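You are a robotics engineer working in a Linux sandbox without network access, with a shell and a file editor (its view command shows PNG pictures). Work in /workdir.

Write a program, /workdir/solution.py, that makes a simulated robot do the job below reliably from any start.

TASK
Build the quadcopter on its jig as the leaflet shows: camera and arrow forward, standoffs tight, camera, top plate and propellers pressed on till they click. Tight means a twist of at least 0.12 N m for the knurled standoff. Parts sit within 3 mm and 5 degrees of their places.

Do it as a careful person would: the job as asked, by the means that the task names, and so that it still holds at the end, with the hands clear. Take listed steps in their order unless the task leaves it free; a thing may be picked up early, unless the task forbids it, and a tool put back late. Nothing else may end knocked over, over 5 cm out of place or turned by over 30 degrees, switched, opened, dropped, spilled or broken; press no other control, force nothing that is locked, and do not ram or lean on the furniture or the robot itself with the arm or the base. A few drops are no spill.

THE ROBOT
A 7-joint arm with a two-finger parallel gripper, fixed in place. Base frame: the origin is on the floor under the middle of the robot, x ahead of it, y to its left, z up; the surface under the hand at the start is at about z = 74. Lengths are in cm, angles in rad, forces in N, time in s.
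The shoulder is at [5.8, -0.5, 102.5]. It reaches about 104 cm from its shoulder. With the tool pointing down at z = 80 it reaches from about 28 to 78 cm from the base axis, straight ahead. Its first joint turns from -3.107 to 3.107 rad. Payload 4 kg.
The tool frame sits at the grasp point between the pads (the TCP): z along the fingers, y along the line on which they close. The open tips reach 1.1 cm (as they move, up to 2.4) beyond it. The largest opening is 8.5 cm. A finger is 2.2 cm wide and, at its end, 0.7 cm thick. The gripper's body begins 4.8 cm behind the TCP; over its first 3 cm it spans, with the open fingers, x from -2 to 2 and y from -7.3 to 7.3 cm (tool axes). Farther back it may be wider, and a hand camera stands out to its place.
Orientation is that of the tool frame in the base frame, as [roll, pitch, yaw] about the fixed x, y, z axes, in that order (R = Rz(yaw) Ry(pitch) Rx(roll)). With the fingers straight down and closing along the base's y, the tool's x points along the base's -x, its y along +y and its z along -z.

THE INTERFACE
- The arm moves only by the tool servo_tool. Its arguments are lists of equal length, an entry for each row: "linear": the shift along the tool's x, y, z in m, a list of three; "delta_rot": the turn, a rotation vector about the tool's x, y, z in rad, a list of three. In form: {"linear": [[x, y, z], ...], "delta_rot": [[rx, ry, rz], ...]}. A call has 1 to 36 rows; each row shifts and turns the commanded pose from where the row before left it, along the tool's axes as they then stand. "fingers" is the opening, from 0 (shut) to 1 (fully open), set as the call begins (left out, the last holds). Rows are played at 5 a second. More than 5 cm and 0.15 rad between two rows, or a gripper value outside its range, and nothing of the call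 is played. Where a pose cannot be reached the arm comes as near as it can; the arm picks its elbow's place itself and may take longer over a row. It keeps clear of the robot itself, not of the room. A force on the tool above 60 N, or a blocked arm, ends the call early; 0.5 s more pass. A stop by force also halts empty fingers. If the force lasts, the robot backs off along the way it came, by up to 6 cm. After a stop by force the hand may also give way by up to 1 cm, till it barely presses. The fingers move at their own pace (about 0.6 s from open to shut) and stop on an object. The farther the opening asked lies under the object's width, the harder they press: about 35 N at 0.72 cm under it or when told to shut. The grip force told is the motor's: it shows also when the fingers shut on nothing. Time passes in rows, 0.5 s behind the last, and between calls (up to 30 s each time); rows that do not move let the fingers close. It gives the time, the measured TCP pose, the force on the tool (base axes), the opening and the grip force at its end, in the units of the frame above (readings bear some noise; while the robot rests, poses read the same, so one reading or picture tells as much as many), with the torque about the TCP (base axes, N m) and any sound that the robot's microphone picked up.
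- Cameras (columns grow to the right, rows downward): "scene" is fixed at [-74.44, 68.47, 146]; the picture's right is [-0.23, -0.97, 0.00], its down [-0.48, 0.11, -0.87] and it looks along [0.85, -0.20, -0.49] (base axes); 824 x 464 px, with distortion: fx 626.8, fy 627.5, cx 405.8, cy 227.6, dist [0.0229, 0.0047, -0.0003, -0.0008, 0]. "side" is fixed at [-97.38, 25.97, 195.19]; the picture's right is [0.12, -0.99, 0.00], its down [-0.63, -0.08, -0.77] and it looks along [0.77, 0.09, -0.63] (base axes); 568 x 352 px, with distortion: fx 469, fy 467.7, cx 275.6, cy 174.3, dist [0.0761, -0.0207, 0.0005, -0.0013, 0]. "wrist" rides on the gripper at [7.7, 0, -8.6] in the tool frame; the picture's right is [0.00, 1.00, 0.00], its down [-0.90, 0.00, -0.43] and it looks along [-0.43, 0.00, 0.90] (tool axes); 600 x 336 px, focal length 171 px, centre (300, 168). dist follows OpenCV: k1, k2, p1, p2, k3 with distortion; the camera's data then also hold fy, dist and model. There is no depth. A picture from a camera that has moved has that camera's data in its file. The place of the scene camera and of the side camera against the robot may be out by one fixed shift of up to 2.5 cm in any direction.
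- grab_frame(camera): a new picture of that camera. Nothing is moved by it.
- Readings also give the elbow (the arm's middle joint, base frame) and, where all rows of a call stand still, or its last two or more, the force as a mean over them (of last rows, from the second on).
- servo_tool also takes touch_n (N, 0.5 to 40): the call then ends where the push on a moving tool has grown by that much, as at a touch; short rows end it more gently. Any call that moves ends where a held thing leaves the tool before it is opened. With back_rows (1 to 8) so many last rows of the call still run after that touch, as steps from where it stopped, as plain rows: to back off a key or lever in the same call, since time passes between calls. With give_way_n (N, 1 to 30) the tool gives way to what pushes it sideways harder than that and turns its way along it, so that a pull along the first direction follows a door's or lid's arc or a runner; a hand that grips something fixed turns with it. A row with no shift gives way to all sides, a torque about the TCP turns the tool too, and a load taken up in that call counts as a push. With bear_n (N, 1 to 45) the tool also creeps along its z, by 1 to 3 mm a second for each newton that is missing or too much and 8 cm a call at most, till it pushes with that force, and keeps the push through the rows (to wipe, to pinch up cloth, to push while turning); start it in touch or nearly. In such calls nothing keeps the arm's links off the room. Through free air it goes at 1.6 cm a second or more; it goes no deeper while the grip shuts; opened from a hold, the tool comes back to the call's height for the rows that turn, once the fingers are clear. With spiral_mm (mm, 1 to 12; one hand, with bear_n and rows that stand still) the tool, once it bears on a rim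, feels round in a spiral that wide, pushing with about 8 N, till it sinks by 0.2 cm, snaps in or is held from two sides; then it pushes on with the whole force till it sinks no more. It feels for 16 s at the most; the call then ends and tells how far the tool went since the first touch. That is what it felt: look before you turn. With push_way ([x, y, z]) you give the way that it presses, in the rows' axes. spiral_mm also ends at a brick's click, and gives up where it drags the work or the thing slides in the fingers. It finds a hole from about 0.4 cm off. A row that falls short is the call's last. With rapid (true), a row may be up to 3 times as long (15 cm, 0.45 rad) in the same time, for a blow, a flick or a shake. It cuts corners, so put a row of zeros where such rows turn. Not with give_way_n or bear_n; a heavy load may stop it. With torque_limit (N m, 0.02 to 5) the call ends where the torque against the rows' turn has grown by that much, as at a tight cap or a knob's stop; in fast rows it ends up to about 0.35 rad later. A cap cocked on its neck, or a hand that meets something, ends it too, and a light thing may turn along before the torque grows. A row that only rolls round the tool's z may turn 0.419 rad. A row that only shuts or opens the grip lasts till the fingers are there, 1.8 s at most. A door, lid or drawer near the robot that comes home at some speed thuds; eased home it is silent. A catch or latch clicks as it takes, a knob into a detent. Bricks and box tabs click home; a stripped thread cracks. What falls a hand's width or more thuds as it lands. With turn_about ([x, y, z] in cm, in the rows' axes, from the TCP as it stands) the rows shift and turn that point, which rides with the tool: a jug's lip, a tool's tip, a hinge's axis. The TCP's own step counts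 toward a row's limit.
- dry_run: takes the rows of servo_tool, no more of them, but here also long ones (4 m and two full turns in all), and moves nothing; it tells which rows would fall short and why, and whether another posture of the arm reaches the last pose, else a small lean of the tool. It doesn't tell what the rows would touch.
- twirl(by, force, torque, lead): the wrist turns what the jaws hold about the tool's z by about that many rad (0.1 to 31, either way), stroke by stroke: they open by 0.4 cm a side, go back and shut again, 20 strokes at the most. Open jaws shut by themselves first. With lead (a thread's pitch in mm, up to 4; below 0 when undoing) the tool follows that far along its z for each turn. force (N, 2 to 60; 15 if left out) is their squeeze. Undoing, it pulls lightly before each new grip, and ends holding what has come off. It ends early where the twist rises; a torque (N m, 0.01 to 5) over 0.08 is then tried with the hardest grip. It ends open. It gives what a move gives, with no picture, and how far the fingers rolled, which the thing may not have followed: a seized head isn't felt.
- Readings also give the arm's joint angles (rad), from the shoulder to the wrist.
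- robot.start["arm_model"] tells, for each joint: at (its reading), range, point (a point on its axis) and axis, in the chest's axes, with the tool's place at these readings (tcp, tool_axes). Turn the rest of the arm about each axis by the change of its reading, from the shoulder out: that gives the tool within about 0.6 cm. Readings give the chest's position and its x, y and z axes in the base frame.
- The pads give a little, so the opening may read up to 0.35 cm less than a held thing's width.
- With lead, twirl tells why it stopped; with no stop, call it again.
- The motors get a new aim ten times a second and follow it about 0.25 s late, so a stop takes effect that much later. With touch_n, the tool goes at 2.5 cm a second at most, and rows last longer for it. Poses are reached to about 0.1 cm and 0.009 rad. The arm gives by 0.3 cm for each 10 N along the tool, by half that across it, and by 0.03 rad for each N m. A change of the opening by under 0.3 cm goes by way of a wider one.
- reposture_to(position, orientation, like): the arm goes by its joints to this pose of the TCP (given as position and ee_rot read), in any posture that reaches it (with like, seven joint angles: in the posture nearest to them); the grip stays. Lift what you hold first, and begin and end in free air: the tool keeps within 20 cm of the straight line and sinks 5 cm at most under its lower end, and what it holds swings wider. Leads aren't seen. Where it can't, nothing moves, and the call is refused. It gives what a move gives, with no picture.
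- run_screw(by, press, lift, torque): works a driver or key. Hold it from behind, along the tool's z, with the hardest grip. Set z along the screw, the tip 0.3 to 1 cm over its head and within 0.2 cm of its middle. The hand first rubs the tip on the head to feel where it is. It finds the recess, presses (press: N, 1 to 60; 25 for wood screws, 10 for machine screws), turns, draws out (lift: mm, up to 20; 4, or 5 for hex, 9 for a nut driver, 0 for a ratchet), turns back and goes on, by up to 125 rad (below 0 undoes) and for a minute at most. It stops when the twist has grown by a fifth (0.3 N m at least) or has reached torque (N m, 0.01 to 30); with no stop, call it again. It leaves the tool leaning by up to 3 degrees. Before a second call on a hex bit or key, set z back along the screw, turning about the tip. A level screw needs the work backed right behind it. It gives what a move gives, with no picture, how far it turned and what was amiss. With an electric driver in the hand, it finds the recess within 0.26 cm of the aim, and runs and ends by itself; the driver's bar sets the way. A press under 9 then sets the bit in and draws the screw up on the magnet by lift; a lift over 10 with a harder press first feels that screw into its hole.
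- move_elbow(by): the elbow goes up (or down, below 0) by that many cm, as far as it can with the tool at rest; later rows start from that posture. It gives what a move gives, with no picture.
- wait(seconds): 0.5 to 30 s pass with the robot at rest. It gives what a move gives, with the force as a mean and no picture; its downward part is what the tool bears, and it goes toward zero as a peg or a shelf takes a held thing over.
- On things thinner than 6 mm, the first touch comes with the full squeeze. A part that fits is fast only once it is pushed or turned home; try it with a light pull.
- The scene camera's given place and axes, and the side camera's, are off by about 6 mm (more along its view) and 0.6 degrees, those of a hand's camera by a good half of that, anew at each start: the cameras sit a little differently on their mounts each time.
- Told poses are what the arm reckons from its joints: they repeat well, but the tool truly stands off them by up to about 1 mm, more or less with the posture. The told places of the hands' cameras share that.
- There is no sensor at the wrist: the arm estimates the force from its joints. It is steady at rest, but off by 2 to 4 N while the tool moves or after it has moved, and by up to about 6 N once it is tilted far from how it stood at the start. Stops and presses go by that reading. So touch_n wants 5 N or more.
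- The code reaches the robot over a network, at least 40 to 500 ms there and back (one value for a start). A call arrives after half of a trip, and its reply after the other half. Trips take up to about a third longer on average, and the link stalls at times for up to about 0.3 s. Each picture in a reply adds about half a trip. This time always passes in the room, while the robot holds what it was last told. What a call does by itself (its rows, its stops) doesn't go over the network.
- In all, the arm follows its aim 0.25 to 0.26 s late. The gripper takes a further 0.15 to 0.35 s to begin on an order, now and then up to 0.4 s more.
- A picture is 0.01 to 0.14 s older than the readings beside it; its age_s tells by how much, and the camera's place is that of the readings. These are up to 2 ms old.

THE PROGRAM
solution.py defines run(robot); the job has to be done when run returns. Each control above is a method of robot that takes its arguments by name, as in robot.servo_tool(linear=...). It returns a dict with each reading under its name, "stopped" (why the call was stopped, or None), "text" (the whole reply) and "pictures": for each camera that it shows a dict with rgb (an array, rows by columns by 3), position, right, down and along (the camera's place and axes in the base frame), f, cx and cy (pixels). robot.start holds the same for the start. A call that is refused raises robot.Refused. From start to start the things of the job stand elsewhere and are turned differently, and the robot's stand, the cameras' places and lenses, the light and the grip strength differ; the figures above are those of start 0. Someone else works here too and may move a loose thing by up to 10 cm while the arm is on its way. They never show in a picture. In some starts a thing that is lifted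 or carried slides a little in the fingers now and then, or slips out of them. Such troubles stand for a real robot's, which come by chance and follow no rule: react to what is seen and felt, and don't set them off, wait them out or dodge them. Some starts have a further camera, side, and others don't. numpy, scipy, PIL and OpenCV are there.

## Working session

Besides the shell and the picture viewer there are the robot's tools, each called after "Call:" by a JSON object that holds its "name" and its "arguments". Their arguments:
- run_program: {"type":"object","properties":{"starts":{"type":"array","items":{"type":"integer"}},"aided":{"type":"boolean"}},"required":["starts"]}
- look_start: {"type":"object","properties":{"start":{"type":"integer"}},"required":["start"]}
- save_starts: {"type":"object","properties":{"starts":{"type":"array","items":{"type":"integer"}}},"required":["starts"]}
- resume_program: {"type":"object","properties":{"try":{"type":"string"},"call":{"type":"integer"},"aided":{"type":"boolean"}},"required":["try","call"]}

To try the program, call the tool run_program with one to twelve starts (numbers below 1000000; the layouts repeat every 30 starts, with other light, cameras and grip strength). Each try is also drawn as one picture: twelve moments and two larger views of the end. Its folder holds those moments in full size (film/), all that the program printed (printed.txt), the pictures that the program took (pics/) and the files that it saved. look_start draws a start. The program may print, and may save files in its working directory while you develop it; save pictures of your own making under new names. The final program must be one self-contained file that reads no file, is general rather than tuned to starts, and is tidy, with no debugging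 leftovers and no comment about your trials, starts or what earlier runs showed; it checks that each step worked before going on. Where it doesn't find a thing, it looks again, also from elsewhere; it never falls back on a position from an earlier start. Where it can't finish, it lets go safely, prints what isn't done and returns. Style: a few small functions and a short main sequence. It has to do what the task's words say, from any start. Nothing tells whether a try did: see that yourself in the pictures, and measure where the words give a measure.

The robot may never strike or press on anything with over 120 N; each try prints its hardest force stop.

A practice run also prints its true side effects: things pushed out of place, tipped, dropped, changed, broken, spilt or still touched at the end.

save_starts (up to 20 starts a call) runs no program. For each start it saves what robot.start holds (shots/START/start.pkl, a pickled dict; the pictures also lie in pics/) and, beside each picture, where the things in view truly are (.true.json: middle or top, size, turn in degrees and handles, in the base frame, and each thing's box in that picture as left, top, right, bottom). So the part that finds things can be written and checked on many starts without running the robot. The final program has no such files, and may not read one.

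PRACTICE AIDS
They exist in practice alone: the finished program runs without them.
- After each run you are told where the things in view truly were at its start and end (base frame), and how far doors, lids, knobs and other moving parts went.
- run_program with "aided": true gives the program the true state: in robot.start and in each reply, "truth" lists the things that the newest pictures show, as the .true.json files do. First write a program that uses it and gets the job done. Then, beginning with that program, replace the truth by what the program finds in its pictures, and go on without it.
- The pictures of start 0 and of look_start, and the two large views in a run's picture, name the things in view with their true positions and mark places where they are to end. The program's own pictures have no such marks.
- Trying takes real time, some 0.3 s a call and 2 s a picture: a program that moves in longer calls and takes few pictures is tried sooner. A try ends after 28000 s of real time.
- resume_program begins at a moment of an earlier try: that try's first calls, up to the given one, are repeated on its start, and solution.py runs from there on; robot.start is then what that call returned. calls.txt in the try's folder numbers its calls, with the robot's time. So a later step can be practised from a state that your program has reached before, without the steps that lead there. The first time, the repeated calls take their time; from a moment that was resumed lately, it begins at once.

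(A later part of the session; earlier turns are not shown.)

Call:
{"name": "run_program", "arguments": {"starts": [66,67,68,69,70,71,72,73,74,75,76,77]}}

```text
start 66: the program ran to its end; ended at 1765 s after 797 calls; force stops 0; side effects: none; picture: runs/037_start66/film.png
truly, at the start (base frame, cm): studded bottom plate middle [83.9, 6.4, 76.4], turned 121.0 degrees; red motor arm middle [45.1, 35.2, 76.2], turned -84.0 degrees; blue motor arm middle [58.4, 41.6, 76.2], turned 84.0 degrees; red motor arm middle [32.9, 55.3, 76.1], turned -145.0 degrees; blue motor arm middle [38.4, 66.4, 76.9], turned -64.0 degrees; clamp plate middle [70.1, -6.6, 76.2], turned 2.0 degrees; blue speed controller board middle [57.3, 17.3, 75.6], turned -42.0 degrees; green flight controller board middle [62.6, 12.2, 75.6], turned -47.0 degrees; knurled standoff middle [23.5, 77.0, 75.6], turned 160.0 degrees; knurled standoff middle [9.8, 54.0, 75.6], turned 91.0 degrees; knurled standoff middle [48.5, 59.5, 75.6], turned 33.0 degrees; knurled standoff middle [29.4, 36.4, 75.6], turned -56.0 degrees; orange nose camera middle [57.5, 4.7, 75.1], turned -71.0 degrees; antenna top plate middle [74.1, -8.6, 74.9], turned -86.0 degrees; red propeller middle [22.2, 46.7, 75.2], turned 163.0 degrees; blue propeller middle [46.7, 10.9, 74.8], turned 129.0 degrees
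truly, at the end (base frame, cm): studded bottom plate middle [50.8, 36.6, 79.0], turned 135.0 degrees; red motor arm middle [42.3, 36.6, 78.4], turned 180.0 degrees; blue motor arm middle [50.8, 45.2, 78.4], turned 90.0 degrees; red motor arm middle [59.2, 36.7, 78.4], turned 0.0 degrees; blue motor arm middle [50.7, 28.2, 78.4], turned -90.0 degrees; clamp plate middle [49.9, 35.8, 78.4], turned -45.0 degrees; blue speed controller board middle [51.1, 36.9, 78.0], turned -45.0 degrees; green flight controller board middle [50.8, 36.6, 78.8], turned -45.0 degrees; knurled standoff middle [46.3, 36.7, 79.1], turned 65.0 degrees; knurled standoff middle [55.3, 36.6, 79.1], turned -152.0 degrees; knurled standoff middle [50.8, 41.1, 79.1], turned 64.0 degrees; knurled standoff middle [50.8, 32.1, 79.1], turned 0.0 degrees; orange nose camera middle [46.4, 32.3, 78.7], turned -45.0 degrees; antenna top plate middle [50.8, 36.6, 81.7], turned -135.0 degrees; red propeller middle [36.8, 36.7, 80.0], turned -180.0 degrees; blue propeller middle [50.7, 50.7, 80.0], turned 90.0 degrees
bottom plate: the part has moved
red arm: the part slipped out
clamp plate: the part slipped out
top plate: the part slipped out
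red propeller: the part has moved
The quadcopter is built.

start 67: the program ran to its end; ended at 1595 s after 672 calls; force stops 0; side effects: none; picture: runs/037_start67/film.png
truly, at the start (base frame, cm): studded bottom plate middle [46.9, 32.6, 77.7], turned -170.0 degrees; red motor arm middle [27.7, 65.4, 77.3], turned -41.0 degrees; blue motor arm middle [14.8, 83.9, 75.6], turned -140.0 degrees; red motor arm middle [22.3, 59.9, 77.3], turned -52.0 degrees; blue motor arm middle [29.7, 70.9, 77.1], turned 136.0 degrees; clamp plate middle [49.8, 50.1, 75.7], turned -47.0 degrees; blue speed controller board middle [46.7, 27.8, 75.8], turned -44.0 degrees; green flight controller board middle [60.0, 23.6, 74.4], turned -57.0 degrees; knurled standoff middle [15.9, 38.2, 75.6], turned -6.0 degrees; knurled standoff middle [31.3, 78.2, 75.6], turned -49.0 degrees; knurled standoff middle [1.4, 61.5, 75.6], turned -154.0 degrees; knurled standoff middle [36.2, 75.8, 75.6], turned -96.0 degrees; orange nose camera middle [53.5, 14.4, 75.1], turned -128.0 degrees; antenna top plate middle [63.8, 5.1, 74.9], turned 10.0 degrees; red propeller middle [9.2, 59.7, 74.8], turned -39.0 degrees; blue propeller middle [32.7, 50.3, 75.4], turned 40.0 degrees
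truly, at the end (base frame, cm): studded bottom plate middle [40.2, 47.3, 79.0], turned 134.0 degrees; red motor arm middle [31.7, 47.2, 78.4], turned -179.0 degrees; blue motor arm middle [40.2, 55.8, 78.4], turned 90.0 degrees; red motor arm middle [48.7, 47.3, 78.4], turned 1.0 degrees; blue motor arm middle [40.2, 38.8, 78.4], turned -89.0 degrees; clamp plate middle [39.2, 46.4, 78.4], turned -45.0 degrees; blue speed controller board middle [40.4, 47.5, 78.0], turned -46.0 degrees; green flight controller board middle [40.1, 47.3, 78.8], turned -45.0 degrees; knurled standoff middle [40.1, 42.8, 79.1], turned -107.0 degrees; knurled standoff middle [40.2, 51.8, 79.1], turned 87.0 degrees; knurled standoff middle [35.7, 47.3, 79.1], turned -129.0 degrees; knurled standoff middle [44.7, 47.2, 79.1], turned 101.0 degrees; orange nose camera middle [35.7, 42.9, 78.7], turned -46.0 degrees; antenna top plate middle [40.2, 47.3, 81.7], turned 44.0 degrees; red propeller middle [26.2, 47.1, 80.0], turned 0.0 degrees; blue propeller middle [40.2, 61.3, 80.0], turned 90.0 degrees
The quadcopter is built.

start 68: the program ran to its end; ended at 1628 s after 635 calls; force stops 0; side effects: none; picture: runs/037_start68/film.png
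truly, at the start (base frame, cm): studded bottom plate middle [52.8, -11.6, 76.7], turned 5.0 degrees; red motor arm middle [44.2, 8.5, 76.2], turned -141.0 degrees; blue motor arm middle [44.2, 27.0, 77.2], turned 105.0 degrees; red motor arm middle [57.5, 52.6, 75.6], turned 28.0 degrees; blue motor arm middle [66.9, 32.2, 75.8], turned 94.0 degrees; clamp plate middle [43.4, -34.9, 76.6], turned 51.0 degrees; blue speed controller board middle [43.4, -13.1, 75.6], turned -92.0 degrees; green flight controller board middle [43.7, -21.0, 75.6], turned -92.0 degrees; knurled standoff middle [34.9, 38.0, 75.6], turned 176.0 degrees; knurled standoff middle [36.7, 23.8, 75.6], turned -53.0 degrees; knurled standoff middle [43.7, 51.4, 75.6], turned 138.0 degrees; knurled standoff middle [54.1, 30.8, 76.1], turned 147.0 degrees; orange nose camera middle [69.4, -27.7, 75.1], turned 42.0 degrees; antenna top plate middle [41.0, -34.6, 74.9], turned -122.0 degrees; red propeller middle [39.6, 41.8, 74.8], turned -176.0 degrees; blue propeller middle [34.1, 9.9, 75.3], turned -98.0 degrees
truly, at the end (base frame, cm): studded bottom plate middle [51.8, 5.0, 79.0], turned -1.0 degrees; red motor arm middle [57.8, -0.9, 78.4], turned -44.0 degrees; blue motor arm middle [45.8, -0.9, 78.4], turned -135.0 degrees; red motor arm middle [45.8, 11.0, 78.4], turned 136.0 degrees; blue motor arm middle [57.8, 10.9, 78.4], turned 44.0 degrees; clamp plate middle [50.5, 5.0, 78.4], turned -91.0 degrees; blue speed controller board middle [52.2, 5.1, 78.0], turned -91.0 degrees; green flight controller board middle [51.8, 5.0, 78.8], turned -91.0 degrees; knurled standoff middle [55.0, 8.2, 79.1], turned -148.0 degrees; knurled standoff middle [48.6, 1.9, 79.1], turned 56.0 degrees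; knurled standoff middle [48.6, 8.3, 79.1], turned -173.0 degrees; knurled standoff middle [54.9, 1.8, 79.1], turned -66.0 degrees; orange nose camera middle [45.6, 5.1, 78.7], turned -91.0 degrees; antenna top plate middle [51.8, 5.0, 81.7], turned 179.0 degrees; red propeller middle [41.8, 14.9, 80.0], turned 135.0 degrees; blue propeller middle [41.8, -4.8, 80.0], turned -136.0 degrees
The quadcopter is built.

start 69: the program ran to its end; ended at 1834 s after 769 calls; force stops 0; side effects: none; picture: runs/037_start69/film.png
truly, at the start (base frame, cm): studded bottom plate middle [63.0, 16.2, 76.7], turned 72.0 degrees; red motor arm middle [25.3, 72.8, 75.6], turned 112.0 degrees; blue motor arm middle [53.2, 37.6, 76.2], turned 151.0 degrees; red motor arm middle [26.8, 54.2, 76.9], turned -76.0 degrees; blue motor arm middle [34.8, 59.3, 77.1], turned -35.0 degrees; clamp plate middle [84.8, 12.8, 75.4], turned -74.0 degrees; blue speed controller board middle [54.3, 14.0, 75.6], turned -41.0 degrees; green flight controller board middle [59.8, 8.7, 75.6], turned -41.0 degrees; knurled standoff middle [15.7, 72.6, 75.6], turned -159.0 degrees; knurled standoff middle [26.8, 32.7, 75.6], turned -53.0 degrees; knurled standoff middle [40.7, 69.2, 75.6], turned 33.0 degrees; knurled standoff middle [29.3, 42.0, 75.6], turned 21.0 degrees; orange nose camera middle [64.6, -6.6, 75.1], turned -53.0 degrees; antenna top plate middle [71.9, 2.4, 74.9], turned 59.0 degrees; red propeller middle [6.4, 58.8, 74.8], turned 36.0 degrees; blue propeller middle [36.8, 17.2, 75.4], turned -33.0 degrees
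truly, at the end (base frame, cm): studded bottom plate middle [47.2, 33.1, 79.0], turned 45.0 degrees; red motor arm middle [38.7, 33.0, 78.4], turned -180.0 degrees; blue motor arm middle [47.2, 24.6, 78.4], turned -89.0 degrees; red motor arm middle [55.7, 33.1, 78.4], turned 1.0 degrees; blue motor arm middle [47.2, 41.5, 78.4], turned 90.0 degrees; clamp plate middle [46.3, 32.2, 78.4], turned -45.0 degrees; blue speed controller board middle [47.5, 33.4, 78.0], turned -46.0 degrees; green flight controller board middle [47.3, 33.1, 78.8], turned -46.0 degrees; knurled standoff middle [42.7, 33.1, 79.1], turned -83.0 degrees; knurled standoff middle [51.7, 33.1, 79.1], turned -87.0 degrees; knurled standoff middle [47.2, 37.6, 79.1], turned -3.0 degrees; knurled standoff middle [47.2, 28.6, 79.1], turned -27.0 degrees; orange nose camera middle [42.9, 28.7, 78.7], turned -46.0 degrees; antenna top plate middle [47.2, 33.1, 81.7], turned 44.0 degrees; red propeller middle [61.2, 33.2, 80.0], turned 0.0 degrees; blue propeller middle [47.3, 19.1, 80.0], turned 90.0 degrees
blue arm: the part slipped out
The quadcopter is built.

start 70: the program ran to its end; ended at 1894 s after 700 calls; force stops 0; side effects: none; picture: runs/037_start70/film.png
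truly, at the start (base frame, cm): studded bottom plate middle [66.2, -6.4, 76.4], turned 170.0 degrees; red motor arm middle [48.3, 26.2, 76.2], turned -39.0 degrees; blue motor arm middle [28.7, 52.4, 77.1], turned -32.0 degrees; red motor arm middle [10.6, 62.9, 75.6], turned 68.0 degrees; blue motor arm middle [34.1, 56.4, 77.1], turned 136.0 degrees; clamp plate middle [56.6, 9.3, 77.2], turned -176.0 degrees; blue speed controller board middle [54.5, 14.4, 75.6], turned -43.0 degrees; green flight controller board middle [59.6, 8.7, 75.6], turned -44.0 degrees; knurled standoff middle [4.9, 46.0, 75.6], turned -19.0 degrees; knurled standoff middle [25.7, 34.2, 75.6], turned -19.0 degrees; knurled standoff middle [22.3, 30.4, 76.1], turned -116.0 degrees; knurled standoff middle [38.2, 46.1, 75.6], turned 158.0 degrees; orange nose camera middle [82.6, 33.4, 75.1], turned 63.0 degrees; antenna top plate middle [83.9, 5.3, 74.9], turned -70.0 degrees; red propeller middle [49.6, 38.5, 75.4], turned 127.0 degrees; blue propeller middle [34.4, 18.1, 75.3], turned -174.0 degrees
truly, at the end (base frame, cm): studded bottom plate middle [47.2, 33.1, 79.0], turned -135.0 degrees; red motor arm middle [55.7, 33.1, 78.4], turned 1.0 degrees; blue motor arm middle [47.3, 41.5, 78.4], turned 89.0 degrees; red motor arm middle [38.7, 33.0, 78.4], turned -179.0 degrees; blue motor arm middle [47.2, 24.6, 78.4], turned -89.0 degrees; clamp plate middle [46.3, 32.2, 78.4], turned -45.0 degrees; blue speed controller board middle [47.4, 33.3, 78.0], turned -45.0 degrees; green flight controller board middle [47.2, 33.0, 78.8], turned -45.0 degrees; knurled standoff middle [42.7, 33.1, 79.1], turned 110.0 degrees; knurled standoff middle [51.7, 33.1, 79.1], turned -86.0 degrees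; knurled standoff middle [47.2, 37.6, 79.1], turned 155.0 degrees; knurled standoff middle [47.2, 28.6, 79.1], turned 52.0 degrees; orange nose camera middle [42.8, 28.7, 78.7], turned -45.0 degrees; antenna top plate middle [47.2, 33.1, 81.7], turned 45.0 degrees; red propeller middle [61.2, 33.2, 80.0], turned -180.0 degrees; blue propeller middle [47.3, 19.1, 80.0], turned -90.0 degrees
The quadcopter is built.

start 71: the program ran to its end; ended at 1896 s after 764 calls; force stops 0; side effects: none; picture: runs/037_start71/film.png
truly, at the start (base frame, cm): studded bottom plate middle [56.1, 19.5, 78.5], turned 50.0 degrees; red motor arm middle [29.7, 47.3, 75.8], turned -151.0 degrees; blue motor arm middle [22.0, 80.1, 75.6], turned 142.0 degrees; red motor arm middle [7.7, 72.4, 75.6], turned -85.0 degrees; blue motor arm middle [34.9, 64.4, 77.1], turned 135.0 degrees; clamp plate middle [68.0, -3.3, 75.1], turned 28.0 degrees; blue speed controller board middle [54.5, 21.5, 75.6], turned -45.0 degrees; green flight controller board middle [59.6, 15.8, 75.6], turned -45.0 degrees; knurled standoff middle [13.4, 52.7, 75.6], turned -57.0 degrees; knurled standoff middle [29.0, 81.7, 75.6], turned -40.0 degrees; knurled standoff middle [43.3, 57.7, 75.6], turned -28.0 degrees; knurled standoff middle [37.8, 77.6, 75.6], turned 41.0 degrees; orange nose camera middle [67.3, 36.4, 75.1], turned -80.0 degrees; antenna top plate middle [59.0, 5.5, 74.9], turned -137.0 degrees; red propeller middle [39.9, 43.8, 75.4], turned 11.0 degrees; blue propeller middle [57.8, 30.4, 74.9], turned 100.0 degrees
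truly, at the end (base frame, cm): studded bottom plate middle [47.2, 40.2, 79.0], turned 44.0 degrees; red motor arm middle [55.7, 40.0, 78.4], turned -1.0 degrees; blue motor arm middle [47.3, 48.7, 78.4], turned 90.0 degrees; red motor arm middle [38.8, 40.1, 78.4], turned -179.0 degrees; blue motor arm middle [47.2, 31.7, 78.4], turned -90.0 degrees; clamp plate middle [46.4, 39.3, 78.4], turned -46.0 degrees; blue speed controller board middle [47.5, 40.5, 78.0], turned -45.0 degrees; green flight controller board middle [47.3, 40.2, 78.8], turned -45.0 degrees; knurled standoff middle [51.7, 40.1, 79.1], turned 150.0 degrees; knurled standoff middle [42.7, 40.2, 79.1], turned 112.0 degrees; knurled standoff middle [47.2, 35.7, 79.1], turned 46.0 degrees; knurled standoff middle [47.3, 44.7, 79.1], turned -102.0 degrees; orange nose camera middle [42.9, 35.9, 78.7], turned -45.0 degrees; antenna top plate middle [47.2, 40.2, 81.7], turned -135.0 degrees; red propeller middle [61.3, 40.0, 80.0], turned -180.0 degrees; blue propeller middle [47.3, 26.1, 80.0], turned 90.0 degrees
blue arm: the part has moved
The quadcopter is built.

start 72: the program ran to its end; ended at 2122 s after 1019 calls; force stops 0; side effects: none; picture: runs/037_start72/film.png
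truly, at the start (base frame, cm): studded bottom plate middle [61.2, 4.0, 77.5], turned -123.0 degrees; red motor arm middle [33.5, 59.6, 77.0], turned 140.0 degrees; blue motor arm middle [39.7, 40.4, 76.2], turned 67.0 degrees; red motor arm middle [43.4, 27.6, 76.2], turned -140.0 degrees; blue motor arm middle [22.7, 77.1, 75.6], turned -81.0 degrees; clamp plate middle [75.0, 22.8, 76.0], turned -139.0 degrees; blue speed controller board middle [51.0, 17.9, 75.6], turned -45.0 degrees; green flight controller board middle [56.7, 21.1, 74.4], turned -36.0 degrees; knurled standoff middle [23.1, 58.4, 76.1], turned 22.0 degrees; knurled standoff middle [16.8, 30.0, 75.6], turned 112.0 degrees; knurled standoff middle [2.2, 50.3, 75.6], turned 106.0 degrees; knurled standoff middle [34.8, 75.4, 75.6], turned 22.0 degrees; orange nose camera middle [55.1, -2.4, 75.1], turned -106.0 degrees; antenna top plate middle [65.3, 2.2, 74.9], turned 97.0 degrees; red propeller middle [13.4, 40.3, 75.9], turned -45.0 degrees; blue propeller middle [48.9, 6.1, 75.6], turned -144.0 degrees
truly, at the end (base frame, cm): studded bottom plate middle [43.7, 36.6, 79.0], turned -136.0 degrees; red motor arm middle [52.2, 36.5, 78.4], turned -1.0 degrees; blue motor arm middle [43.8, 45.2, 78.4], turned 89.0 degrees; red motor arm middle [35.2, 36.7, 78.4], turned 180.0 degrees; blue motor arm middle [43.7, 28.1, 78.4], turned -90.0 degrees; clamp plate middle [42.8, 35.8, 78.4], turned -46.0 degrees; blue speed controller board middle [44.0, 36.9, 78.0], turned -45.0 degrees; green flight controller board middle [43.7, 36.6, 78.8], turned -45.0 degrees; knurled standoff middle [48.2, 36.6, 79.1], turned 137.0 degrees; knurled standoff middle [43.6, 32.1, 79.1], turned 65.0 degrees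; knurled standoff middle [39.2, 36.7, 79.1], turned -121.0 degrees; knurled standoff middle [43.8, 41.1, 79.1], turned -161.0 degrees; orange nose camera middle [39.3, 32.3, 78.7], turned -45.0 degrees; antenna top plate middle [43.7, 36.6, 81.7], turned 135.0 degrees; red propeller middle [29.7, 36.7, 80.0], turned 0.0 degrees; blue propeller middle [43.7, 22.6, 80.0], turned -91.0 degrees
blue propeller: the part has moved
red propeller: the part slipped out
red propeller: the part does not go on
red propeller: the part slipped out
The quadcopter is built.

start 73: the program ran to its end; ended at 1872 s after 732 calls; force stops 0; side effects: none; picture: runs/037_start73/film.png
truly, at the start (base frame, cm): studded bottom plate middle [35.9, -31.6, 76.6], turned 109.0 degrees; red motor arm middle [38.6, 25.7, 76.0], turned -96.0 degrees; blue motor arm middle [63.0, 27.0, 76.7], turned 110.0 degrees; red motor arm middle [44.7, 40.8, 76.7], turned 166.0 degrees; blue motor arm middle [47.7, 8.5, 76.2], turned 81.0 degrees; clamp plate middle [41.8, -45.9, 75.1], turned 85.0 degrees; blue speed controller board middle [43.7, -18.4, 75.6], turned -90.0 degrees; green flight controller board middle [43.6, -24.5, 75.5], turned -91.0 degrees; knurled standoff middle [53.5, 16.1, 75.6], turned 167.0 degrees; knurled standoff middle [31.0, 31.9, 75.6], turned 11.0 degrees; knurled standoff middle [72.7, 32.7, 75.6], turned 144.0 degrees; knurled standoff middle [53.4, 6.7, 76.2], turned 114.0 degrees; orange nose camera middle [37.7, -21.5, 75.1], turned 32.0 degrees; antenna top plate middle [43.4, -32.6, 74.9], turned 80.0 degrees; red propeller middle [35.2, 28.3, 74.8], turned -84.0 degrees; blue propeller middle [59.3, -4.2, 75.4], turned -82.0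 degrees
truly, at the end (base frame, cm): studded bottom plate middle [51.8, 0.0, 79.0], turned 179.0 degrees; red motor arm middle [57.8, -6.0, 78.4], turned -45.0 degrees; blue motor arm middle [45.8, -6.0, 78.4], turned -134.0 degrees; red motor arm middle [45.8, 6.0, 78.4], turned 136.0 degrees; blue motor arm middle [57.9, 5.9, 78.4], turned 44.0 degrees; clamp plate middle [50.5, 0.0, 78.4], turned -91.0 degrees; blue speed controller board middle [52.2, 0.0, 78.0], turned -90.0 degrees; green flight controller board middle [51.7, 0.0, 78.8], turned -90.0 degrees; knurled standoff middle [48.6, -3.1, 79.1], turned 50.0 degrees; knurled standoff middle [55.0, 3.2, 79.1], turned 15.0 degrees; knurled standoff middle [48.7, 3.3, 79.1], turned 82.0 degrees; knurled standoff middle [54.9, -3.2, 79.1], turned 17.0 degrees; orange nose camera middle [45.6, 0.1, 78.7], turned -88.0 degrees; antenna top plate middle [51.8, 0.0, 81.7], turned 180.0 degrees; red propeller middle [41.8, 9.8, 80.0], turned 135.0 degrees; blue propeller middle [61.9, 9.8, 80.0], turned 45.0 degrees
top plate: the part slipped out
The quadcopter is built.

start 74: the program ran to its end; ended at 2034 s after 708 calls; force stops 0; side effects: none; picture: runs/037_start74/film.png
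truly, at the start (base frame, cm): studded bottom plate middle [48.2, -22.4, 76.7], turned -146.0 degrees; red motor arm middle [52.0, 5.5, 76.2], turned 145.0 degrees; blue motor arm middle [51.5, -13.4, 75.8], turned 0.0 degrees; red motor arm middle [44.3, 28.6, 76.1], turned 7.0 degrees; blue motor arm middle [50.4, 18.1, 75.2], turned -175.0 degrees; clamp plate middle [61.7, -32.3, 76.3], turned 92.0 degrees; blue speed controller board middle [43.8, -18.3, 75.6], turned -88.0 degrees; green flight controller board middle [43.6, -25.9, 75.6], turned -88.0 degrees; knurled standoff middle [34.4, 44.9, 75.6], turned 163.0 degrees; knurled standoff middle [43.5, 50.2, 75.6], turned 98.0 degrees; knurled standoff middle [62.7, 37.8, 75.6], turned 133.0 degrees; knurled standoff middle [69.9, 39.9, 75.6], turned -17.0 degrees; orange nose camera middle [49.0, -42.5, 75.1], turned 65.0 degrees; antenna top plate middle [62.7, -45.1, 74.9], turned 1.0 degrees; red propeller middle [31.2, 11.8, 75.1], turned 87.0 degrees; blue propeller middle [33.4, 2.9, 75.3], turned 176.0 degrees
truly, at the end (base frame, cm): studded bottom plate middle [51.8, 0.0, 79.0], turned 180.0 degrees; red motor arm middle [45.7, 5.9, 78.4], turned 137.0 degrees; blue motor arm middle [45.9, -6.1, 78.4], turned -133.0 degrees; red motor arm middle [57.9, -5.9, 78.4], turned -44.0 degrees; blue motor arm middle [57.9, 6.0, 78.4], turned 44.0 degrees; clamp plate middle [50.5, 0.0, 78.4], turned -90.0 degrees; blue speed controller board middle [52.2, 0.0, 78.0], turned -90.0 degrees; green flight controller board middle [51.8, 0.0, 78.8], turned -91.0 degrees; knurled standoff middle [55.0, 3.2, 79.1], turned -46.0 degrees; knurled standoff middle [48.6, 3.2, 79.1], turned -177.0 degrees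; knurled standoff middle [48.6, -3.1, 79.1], turned -73.0 degrees; knurled standoff middle [54.9, -3.2, 79.1], turned -129.0 degrees; orange nose camera middle [45.6, 0.0, 78.7], turned -91.0 degrees; antenna top plate middle [51.8, 0.0, 81.7], turned 180.0 degrees; red propeller middle [61.9, -9.7, 80.0], turned -45.0 degrees; blue propeller middle [42.1, -10.1, 80.0], turned -136.0 degrees
camera: the part has moved
The quadcopter is built.

start 75: the program ran to its end; ended at 1748 s after 698 calls; force stops 0; side effects: none; picture: runs/037_start75/film.png
truly, at the start (base frame, cm): studded bottom plate middle [67.2, 5.6, 76.4], turned -52.0 degrees; red motor arm middle [20.7, 47.7, 75.6], turned -47.0 degrees; blue motor arm middle [27.6, 58.8, 77.1], turned 144.0 degrees; red motor arm middle [16.9, 73.7, 75.9], turned -174.0 degrees; blue motor arm middle [33.4, 33.6, 76.2], turned 31.0 degrees; clamp plate middle [74.1, 26.5, 75.6], turned 72.0 degrees; blue speed controller board middle [54.5, 21.4, 75.6], turned -45.0 degrees; green flight controller board middle [63.9, 18.4, 74.4], turned -59.0 degrees; knurled standoff middle [27.8, 71.8, 75.6], turned 128.0 degrees; knurled standoff middle [32.8, 49.5, 75.6], turned 64.0 degrees; knurled standoff middle [18.5, 38.1, 75.6], turned -177.0 degrees; knurled standoff middle [38.3, 54.0, 75.6], turned -124.0 degrees; orange nose camera middle [66.4, 36.9, 75.1], turned 156.0 degrees; antenna top plate middle [88.3, 11.1, 74.9], turned 133.0 degrees; red propeller middle [10.0, 50.5, 74.8], turned -38.0 degrees; blue propeller middle [42.5, 18.6, 75.3], turned -98.0 degrees
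truly, at the end (base frame, cm): studded bottom plate middle [47.2, 40.2, 79.0], turned -46.0 degrees; red motor arm middle [55.7, 40.2, 78.4], turned 1.0 degrees; blue motor arm middle [47.2, 31.7, 78.4], turned -90.0 degrees; red motor arm middle [38.7, 40.2, 78.4], turned -180.0 degrees; blue motor arm middle [47.4, 48.6, 78.4], turned 89.0 degrees; clamp plate middle [46.3, 39.3, 78.4], turned -46.0 degrees; blue speed controller board middle [47.5, 40.5, 78.0], turned -46.0 degrees; green flight controller board middle [47.2, 40.2, 78.8], turned -46.0 degrees; knurled standoff middle [42.7, 40.2, 79.1], turned -174.0 degrees; knurled standoff middle [51.7, 40.1, 79.1], turned 63.0 degrees; knurled standoff middle [47.3, 44.7, 79.1], turned 120.0 degrees; knurled standoff middle [47.2, 35.7, 79.1], turned 168.0 degrees; orange nose camera middle [42.8, 35.9, 78.7], turned -48.0 degrees; antenna top plate middle [47.2, 40.2, 81.7], turned 134.0 degrees; red propeller middle [61.2, 40.3, 80.0], turned 180.0 degrees; blue propeller middle [47.2, 26.2, 80.0], turned -91.0 degrees
The quadcopter is built.

start 76: the program ran to its end; ended at 1717 s after 716 calls; force stops 0; side effects: none; picture: runs/037_start76/film.png
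truly, at the start (base frame, cm): studded bottom plate middle [55.8, 26.6, 78.2], turned 70.0 degrees; red motor arm middle [27.8, 52.0, 77.1], turned 138.0 degrees; blue motor arm middle [53.0, 48.8, 76.2], turned 119.0 degrees; red motor arm middle [16.3, 71.9, 75.6], turned 37.0 degrees; blue motor arm middle [39.2, 65.4, 76.9], turned 178.0 degrees; clamp plate middle [75.2, 7.2, 75.1], turned -101.0 degrees; blue speed controller board middle [58.3, 24.6, 75.6], turned -39.0 degrees; green flight controller board middle [69.6, 17.5, 74.4], turned -24.0 degrees; knurled standoff middle [31.0, 58.0, 76.1], turned 2.0 degrees; knurled standoff middle [32.1, 79.4, 75.6], turned 45.0 degrees; knurled standoff middle [43.8, 54.7, 75.6], turned -155.0 degrees; knurled standoff middle [51.9, 60.9, 75.6], turned 116.0 degrees; orange nose camera middle [67.2, 38.9, 75.1], turned -25.0 degrees; antenna top plate middle [86.4, 13.2, 74.9], turned 59.0 degrees; red propeller middle [19.0, 61.2, 74.8], turned -148.0 degrees; blue propeller middle [43.9, 18.9, 74.9], turned 109.0 degrees
truly, at the end (base frame, cm): studded bottom plate middle [50.8, 43.7, 79.0], turned 135.0 degrees; red motor arm middle [59.2, 43.8, 78.4], turned 0.0 degrees; blue motor arm middle [50.7, 52.2, 78.4], turned 90.0 degrees; red motor arm middle [42.3, 43.7, 78.4], turned -180.0 degrees; blue motor arm middle [50.7, 35.3, 78.4], turned -90.0 degrees; clamp plate middle [49.9, 42.8, 78.4], turned -46.0 degrees; blue speed controller board middle [51.1, 44.0, 78.0], turned -46.0 degrees; green flight controller board middle [50.8, 43.8, 78.8], turned -46.0 degrees; knurled standoff middle [50.8, 48.2, 79.1], turned 3.0 degrees; knurled standoff middle [46.3, 43.7, 79.1], turned 155.0 degrees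; knurled standoff middle [50.8, 39.2, 79.1], turned 138.0 degrees; knurled standoff middle [55.3, 43.7, 79.1], turned 77.0 degrees; orange nose camera middle [46.4, 39.4, 78.7], turned -46.0 degrees; antenna top plate middle [50.8, 43.7, 81.7], turned 135.0 degrees; red propeller middle [64.8, 43.8, 80.0], turned -180.0 degrees; blue propeller middle [50.7, 29.7, 80.0], turned 90.0 degrees
red arm: the part has moved
The quadcopter is built.

start 77: the program ran to its end; ended at 2180 s after 866 calls; force stops 0; side effects: none; picture: runs/037_start77/film.png
truly, at the start (base frame, cm): studded bottom plate middle [64.7, 13.0, 77.4], turned 138.0 degrees; red motor arm middle [19.0, 77.9, 75.6], turned 35.0 degrees; blue motor arm middle [27.3, 58.5, 77.1], turned 134.0 degrees; red motor arm middle [39.2, 46.6, 76.2], turned -75.0 degrees; blue motor arm middle [47.0, 51.2, 76.2], turned -49.0 degrees; clamp plate middle [70.4, 29.9, 76.7], turned -47.0 degrees; blue speed controller board middle [54.2, 20.3, 75.6], turned -44.0 degrees; green flight controller board middle [59.9, 15.4, 75.8], turned -39.0 degrees; knurled standoff middle [33.8, 79.3, 75.6], turned -136.0 degrees; knurled standoff middle [11.4, 68.9, 75.6], turned -49.0 degrees; knurled standoff middle [12.1, 54.4, 75.6], turned -19.0 degrees; knurled standoff middle [50.8, 59.8, 75.6], turned -108.0 degrees; orange nose camera middle [55.7, 2.4, 75.1], turned -111.0 degrees; antenna top plate middle [68.1, 0.6, 74.9], turned 41.0 degrees; red propeller middle [27.1, 43.1, 74.9], turned 134.0 degrees; blue propeller middle [52.5, 33.4, 75.4], turned -110.0 degrees
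truly, at the end (base frame, cm): studded bottom plate middle [47.2, 40.2, 79.0], turned 135.0 degrees; red motor arm middle [38.8, 40.2, 78.4], turned 180.0 degrees; blue motor arm middle [47.2, 31.7, 78.4], turned -90.0 degrees; red motor arm middle [55.8, 40.2, 78.4], turned 0.0 degrees; blue motor arm middle [47.2, 48.7, 78.4], turned 90.0 degrees; clamp plate middle [46.3, 39.3, 78.4], turned -45.0 degrees; blue speed controller board middle [47.5, 40.5, 78.0], turned -45.0 degrees; green flight controller board middle [47.2, 40.1, 78.8], turned -45.0 degrees; knurled standoff middle [42.7, 40.2, 79.1], turned 129.0 degrees; knurled standoff middle [47.2, 44.7, 79.1], turned -71.0 degrees; knurled standoff middle [51.7, 40.2, 79.1], turned 134.0 degrees; knurled standoff middle [47.3, 35.7, 79.1], turned 87.0 degrees; orange nose camera middle [42.9, 35.8, 78.7], turned -45.0 degrees; antenna top plate middle [47.2, 40.2, 81.7], turned 45.0 degrees; red propeller middle [33.3, 40.2, 80.0], turned -180.0 degrees; blue propeller middle [47.2, 26.1, 80.0], turned -90.0 degrees
standoff: the part slipped out
standoff: the part slipped out
standoff: the part slipped out
The quadcopter is built.
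```

View /workdir/runs/037_start74/film.png

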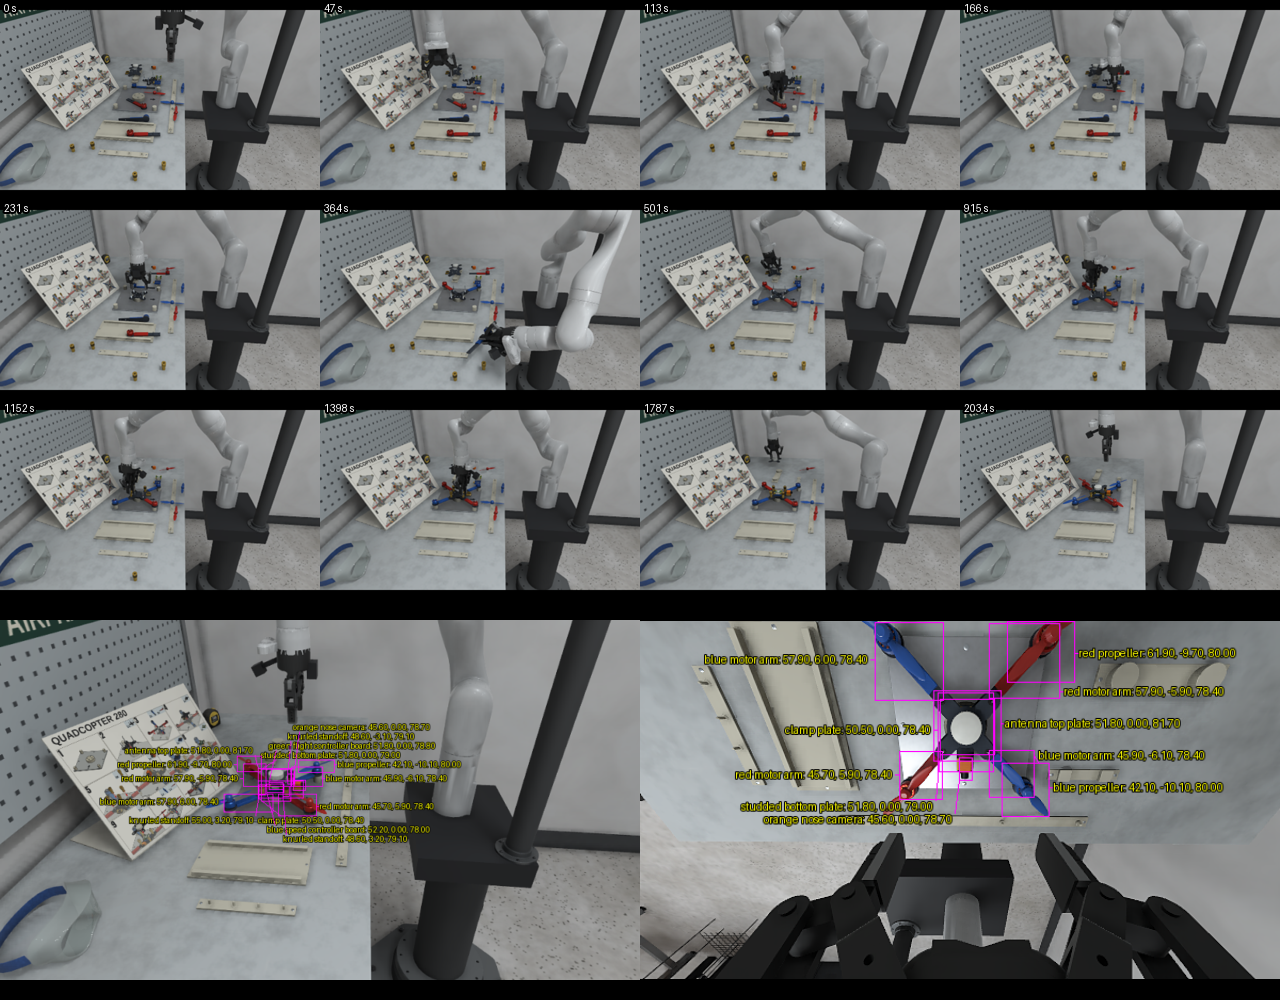

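```bash
cd /workdir; ls runs/037_start74; ls runs/037_start74/film; ls runs/037_start74/pics | tail -4; tail -45 runs/037_start74/calls.txt | cut -c1-200; grep -h " centre" runs/036_start*/log.txt | cut -c1-120
```

```text
calls.txt
film
film.png
pics
printed.txt
solution.py
00_0s.png
01_47s.png
02_113s.png
03_166s.png
04_231s.png
05_364s.png
06_501s.png
07_915s.png
08_1152s.png
09_1398s.png
10_1787s.png
11_2034s.png
759_wrist.json
759_wrist.png
767_wrist.json
767_wrist.png
664 1964.4 s servo_tool
665 1966.1 s servo_tool
666 1967.6 s servo_tool
667 1968.8 s servo_tool
668 1969.3 s grab_frame
669 1972.0 s servo_tool
670 1972.5 s grab_frame
671 1974.6 s servo_tool
672 1975.0 s grab_frame
673 1977.2 s servo_tool
674 1977.7 s grab_frame
675 1980.2 s servo_tool
676 1980.6 s grab_frame
677 1982.6 s servo_tool
678 1983.0 s grab_frame
679 1985.0 s servo_tool
680 1985.5 s grab_frame
681 1990.1 s servo_tool
682 1990.6 s grab_frame
683 1992.7 s servo_tool
684 1993.1 s grab_frame
685 1995.1 s servo_tool
686 1995.6 s grab_frame
687 2000.2 s servo_tool
688 2001.8 s servo_tool
689 2002.2 s grab_frame
690 2004.2 s servo_tool
691 2006.4 s servo_tool
692 2007.8 s servo_tool
693 2009.8 s servo_tool
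694 2011.5 s servo_tool
695 2012.9 s servo_tool
696 2013.3 s grab_frame
697 2017.4 s servo_tool
698 2018.6 s servo_tool
699 2019.0 s grab_frame
700 2020.5 s servo_tool
701 2021.6 s servo_tool
702 2023.8 s servo_tool
703 2026.1 s servo_tool
704 2028.4 s servo_tool
705 2029.8 s servo_tool
706 2031.0 s servo_tool
707 2031.5 s grab_frame
708 2034.2 s servo_tool
[224]  centre [-2.2  0.4 -0. ] [ 3. -1.  3.] 
[168]  centre [-1.8  0.1 -0. ] [2. 0. 2.] 
[174]  centre [-1.  -1.3 -0. ] [1. 1. 7.] 
[206]  centre [-4.1 -1.4 -0. ] [4. 5. 1.] 
[216]  centre [-0.5  2.6 -0. ] [ 1. -3.  3.] 
[208]  centre [-0.7  1.6 -0. ] [-1. -3.  8.] 
[180]  centre [-2.2 -0.2 -0. ] [ 1. -0.  2.] 
[194]  centre [ 2.7 -0.5 -0. ] [-6. -1.  9.] 
[200]  centre [-0.2 -2.6 -0. ] [2. 1. 1.] 
[223]  centre [-0.6  2.3 -0. ] [ 2. -5.  4.] 
[189]  centre [-1.4 -0.6 -0. ] [-1. -0.  7.] 
[173]  centre [-2.9 -0.6 -0. ] [4. 1. 7.] 
[205]  centre [ 1.7 -0.8 -0. ] [-2. -1.  4.] 
[215]  centre [-0.1  2.  -0. ] [-1. -4.  8.] 
[163]  centre [ 0.2 -2.6 -0. ] [2. 3. 3.] 
[183]  centre [ 0.   1.6 -0. ] [ 1. -3.  3.] 
[150]  centre [-1.9  0.5 -0. ] [ 1. -1.  0.] 
[180]  centre [-0.  -3.5 -0. ] [ 5.  6. -4.] 
[190]  centre [-2.2  0.2 -0. ] [ 0. -2.  6.] 
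```

```bash
cd /workdir; for d in runs/036_start*; do echo == $d; awk '/== (blue|red) propeller/{p=1} p' $d/log.txt | grep " centre\| end\| seat \|^\[[0-9]*\] ==" | cut -c1-70 | sed 's/^\[[0-9]*\]//; s/sup.*//; s/ t .*//; s/propeller//' | tr '\n' ' ' | sed 's/==/\n/g'; echo; done; ls runs/037_start74/pics | head; ls runs/037_start74/pics | wc -l
```

```text
== runs/036_start54
 
 blue    seat [-0.3 0.8 0.1 -0.0 0.0 -0.3]    end [0.9 0.9 1.1 2.3 1.8 0.5]   
 red    seat [-0.7 -1.0 -0.5 0.0 0.0 -0.2]    end [-0.3 -0.0 -1.3 0.3 1.3 -0.2]    end [-0.5 0.2 -1.8 -0.5 0.1 -0.3]   
 blue    seat [1.9 -0.4 0.0 -0.0 -0.0 -0.5]    centre [-2.2  0.4 -0. ] [ 3. -1.  3.]    end [-0.7 0.1 1.3 -0.8 -1.5 0.2]   
 red    seat [-1.3 -0.7 0.2 -0.0 -0.0 1.2]    end [-0.2 0.3 -1.7 -1.4 -0.9 0.1]  
== runs/036_start55
 
 blue    seat [1.9 0.0 -0.5 0.0 -0.0 1.1]    centre [-1.8  0.1 -0. ] [2. 0. 2.]    end [-0.7 2.2 2.4 0.7 3.8 0.3]    end [-0.4 -0.1 -1.4 -0.1 -0.4 -0.3]   
 red    seat [-0.1 0.2 0.1 0.0 0.0 0.2]    end [-0.0 0.5 -0.3 1.1 0.7 -0.5]   
 blue    seat [-0.3 -0.4 -0.4 -0.0 0.0 0.2]    end [0.6 -0.2 -0.5 0.2 0.5 0.1]   
 red    seat [-0.4 -0.9 0.1 0.0 0.0 1.0]    end [-0.8 0.9 0.5 -3.5 0.6 -0.2]  
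== runs/036_start56
 
 blue    seat [0.8 0.7 0.4 -0.0 -0.0 0.7]    centre [-1.  -1.3 -0. ] [1. 1. 7.]    end [-0.2 1.8 2.5 0.6 3.7 0.6]    end [-0.2 -0.4 -1.1 -0.1 -0.3 0.2]   
 red    seat [-0.4 -0.7 0.1 0.0 0.0 -0.4]    end [0.9 0.5 0.6 1.7 -1.3 -0.8]    end [0.1 0.0 -1.4 -1.4 0.3 -0.3]   
 blue    seat [3.8 0.3 0.3 0.0 -0.0 -1.7]    centre [-4.1 -1.4 -0. ] [4. 5. 1.]    end [-1.0 -0.5 1.9 -3.8 2.3 -0.5]   
 red    seat [-0.0 -2.7 0.1 -0.0 0.0 1.4]    centre [-0.5  2.6 -0. ] [ 1. -3.  3.]    end [2.5 0.1 2.7 -2.7 -0.8 -0.3]    end [0.1 -0.1 -0.7 -1.5 0.1 -0.4]  
== runs/036_start57
 
 blue    seat [0.7 -0.1 0.2 -0.0 -0.0 0.5]    end [0.1 2.3 2.8 0.9 3.6 0.4]    end [0.1 -0.2 -1.1 0.0 -0.2 -0.1]   
 red    seat [-0.1 0.8 0.2 0.0 0.0 0.8]    end [-0.7 -0.4 -0.1 0.1 -0.0 -0.4]   
 blue    seat [1.0 0.1 0.4 0.0 -0.0 -0.3]    end [0.3 -0.1 -0.8 0.0 0.5 -0.1]   
 red    seat [0.1 -1.9 0.0 -0.0 0.0 1.0]    centre [-0.7  1.6 -0. ] [-1. -3.  8.]    end [1.7 -0.3 1.2 -2.9 -0.5 0.2]  
== runs/036_start58
 
 blue    seat [2.3 0.5 -0.1 0.0 -0.0 1.1]    centre [-2.2 -0.2 -0. ] [ 1. -0.  2.]    end [-0.5 1.1 -0.3 0.3 4.7 0.4]    end [-0.2 0.4 -1.7 0.0 1.3 -0.4]   
 red    seat [-0.2 1.3 -0.7 0.0 0.0 0.7]    end [-0.2 3.0 1.3 1.0 -1.4 -2.0]    end [0.2 0.2 -2.4 -0.1 -0.3 0.8]   
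 blue    seat [-0.5 -0.1 0.0 0.0 0.0 0.2]    end [0.0 0.7 -0.2 -0.6 -1.4 0.0]   
 red    seat [-0.0 0.8 -0.7 0.0 -0.0 -0.2]    end [1.3 -0.1 0.5 -2.4 0.2 -0.3]  
== runs/036_start59
 
 blue    seat [0.3 0.4 0.2 0.0 -0.0 0.0]    end [0.1 1.8 1.7 0.8 2.2 0.2]   
 red    seat [0.3 0.6 -0.1 0.0 0.0 0.3]    end [0.3 0.4 -0.0 2.0 -0.5 -0.5]    end [-0.2 0.2 -1.7 -0.2 0.5 0.0]   
 blue    seat [-2.5 0.0 -0.1 0.0 0.0 1.2]    centre [ 2.7 -0.5 -0. ] [-6. -1.  9.]    end [0.2 0.4 0.9 0.4 0.6 -0.1]   
 red    seat [0.1 0.8 -0.1 0.0 -0.0 -0.0]    end [2.4 0.2 3.0 -3.3 -0.9 -0.6]    end [-0.3 0.2 -1.3 -1.4 0.3 -0.3]  
== runs/036_start60
 
 blue    seat [1.3 0.0 0.3 0.0 -0.0 0.7]    end [-0.0 1.2 1.0 0.7 2.0 -0.1]   
 red    seat [-0.5 2.4 -0.1 0.0 0.0 1.4]    centre [-0.2 -2.6 -0. ] [2. 1. 1.]    end [-0.1 -0.6 -0.4 1.8 -4.6 -0.3]    end [-0.2 -0.3 -1.6 0.5 -0.4 -0.7]   
 blue    seat [-0.6 0.5 0.1 -0.0 0.0 0.3]    end [0.0 -0.4 0.1 0.2 -3.8 -0.0]   
 red    seat [-0.1 -2.7 -0.1 -0.0 -0.0 1.6]    centre [-0.6  2.3 -0. ] [ 2. -5.  4.]    end [0.2 0.3 -0.2 -1.9 -5.7 0.4]    end [-0.3 0.2 -1.2 -0.2 -0.2 -0.1]  
== runs/036_start61
 
 blue    seat [-0.6 0.3 -0.2 0.0 0.0 -0.2]    end [0.3 -0.0 -0.9 0.2 -0.1 -0.1]   
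 red    seat [0.1 0.9 -0.0 -0.0 0.0 0.5]    end [0.1 0.2 0.1 1.7 -4.3 0.2]    end [-0.2 0.0 -2.0 -0.0 0.4 0.2]   
 blue    seat [1.0 0.6 0.1 0.0 -0.0 -0.3]    centre [-1.4 -0.6 -0. ] [-1. -0.  7.]    end [0.0 -0.2 0.7 0.8 -3.6 -0.3]   
 red    seat [-0.1 -0.4 -0.0 0.0 -0.0 0.6]    end [1.6 0.3 1.2 -3.2 -5.4 0.4]    end [0.0 0.0 -1.3 0.1 -0.1 -0.2]  
== runs/036_start62
 
 blue    seat [2.8 0.6 0.1 0.0 -0.0 1.7]    centre [-2.9 -0.6 -0. ] [4. 1. 7.]    end [-0.4 2.4 1.7 0.8 4.9 0.5]    end [0.0 0.2 -1.5 -0.0 1.1 -0.2]   
 red    seat [-0.4 1.1 0.0 0.0 0.0 0.4]    end [-2.0 2.1 0.9 -1.6 -2.0 -1.9]    end [-0.5 -0.5 -1.8 0.2 -0.3 0.6]   
 blue    seat [-2.2 0.7 -0.2 0.0 0.0 1.3]    centre [ 1.7 -0.8 -0. ] [-2. -1.  4.]    end [-0.0 0.6 -0.3 -2.0 -0.1 0.4]   
 red    seat [-0.3 -2.3 -0.4 -0.0 -0.0 1.4]    centre [-0.1  2.  -0. ] [-1. -4.  8.]    end [1.0 0.2 -0.4 -0.9 0.3 0.3]  
== runs/036_start63
 
 blue    seat [0.8 -0.1 0.6 -0.0 -0.0 0.2]    end [0.5 0.2 -0.7 0.2 -0.5 -0.6]   
 red    seat [0.1 2.4 0.2 -0.0 -0.0 1.6]    centre [ 0.2 -2.6 -0. ] [2. 3. 3.]    end [0.1 0.0 -0.5 -0.5 0.4 0.1]   
 blue    seat [0.5 -0.0 0.5 0.0 -0.0 -0.2]    end [0.4 -0.0 -0.6 -0.0 -0.4 0.4]   
 red    seat [-0.1 -1.5 0.3 -0.0 -0.0 0.9]    centre [ 0.   1.6 -0. ] [ 1. -3.  3.]    end [1.9 0.7 2.2 -1.9 -0.4 -0.1]    end [-0.3 0.8 -1.4 0.0 0.0 -0.4]  
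== runs/036_start64
 
 blue    seat [1.9 -0.7 -0.4 0.0 -0.0 0.8]    centre [-1.9  0.5 -0. ] [ 1. -1.  0.]    end [-0.0 -0.4 0.5 2.2 3.1 0.1]   
 red    seat [0.6 0.6 -0.0 0.0 0.0 0.6]    end [0.5 -0.2 -1.3 1.0 -0.1 0.0]   
 blue    seat [-0.9 0.6 0.0 -0.0 0.0 0.4]    end [0.5 -0.3 -0.9 0.2 0.3 0.1]   
 red    seat [-1.0 -1.1 -0.4 -0.0 -0.0 0.9]    end [1.6 -1.5 1.4 -1.4 0.6 0.0]  
== runs/036_start65
 
 blue    seat [0.7 0.5 0.3 -0.0 -0.0 0.5]    end [-0.2 1.5 0.8 0.7 4.7 0.6]    end [0.0 -0.2 -1.7 -0.1 1.5 -0.1]   
 red    seat [-0.2 4.1 -0.4 0.0 0.0 2.3]    centre [-0.  -3.5 -0. ] [ 5.  6. -4.]    end [-0.2 0.4 -1.8 -0.7 1.7 -0.5]   
 blue    seat [2.1 0.1 -0.0 -0.0 -0.0 -1.0]    centre [-2.2  0.2 -0. ] [ 0. -2.  6.]    end [-0.4 0.9 0.2 -0.1 -2.3 0.1]   
 red    seat [0.0 0.1 -0.5 0.0 -0.0 0.1]    end [0.8 0.0 -0.2 -1.4 0.0 0.3]  
000_scene.json
000_scene.png
000_side.json
000_side.png
000_wrist.json
000_wrist.png
004_wrist.json
004_wrist.png
006_wrist.json
006_wrist.png
418
```

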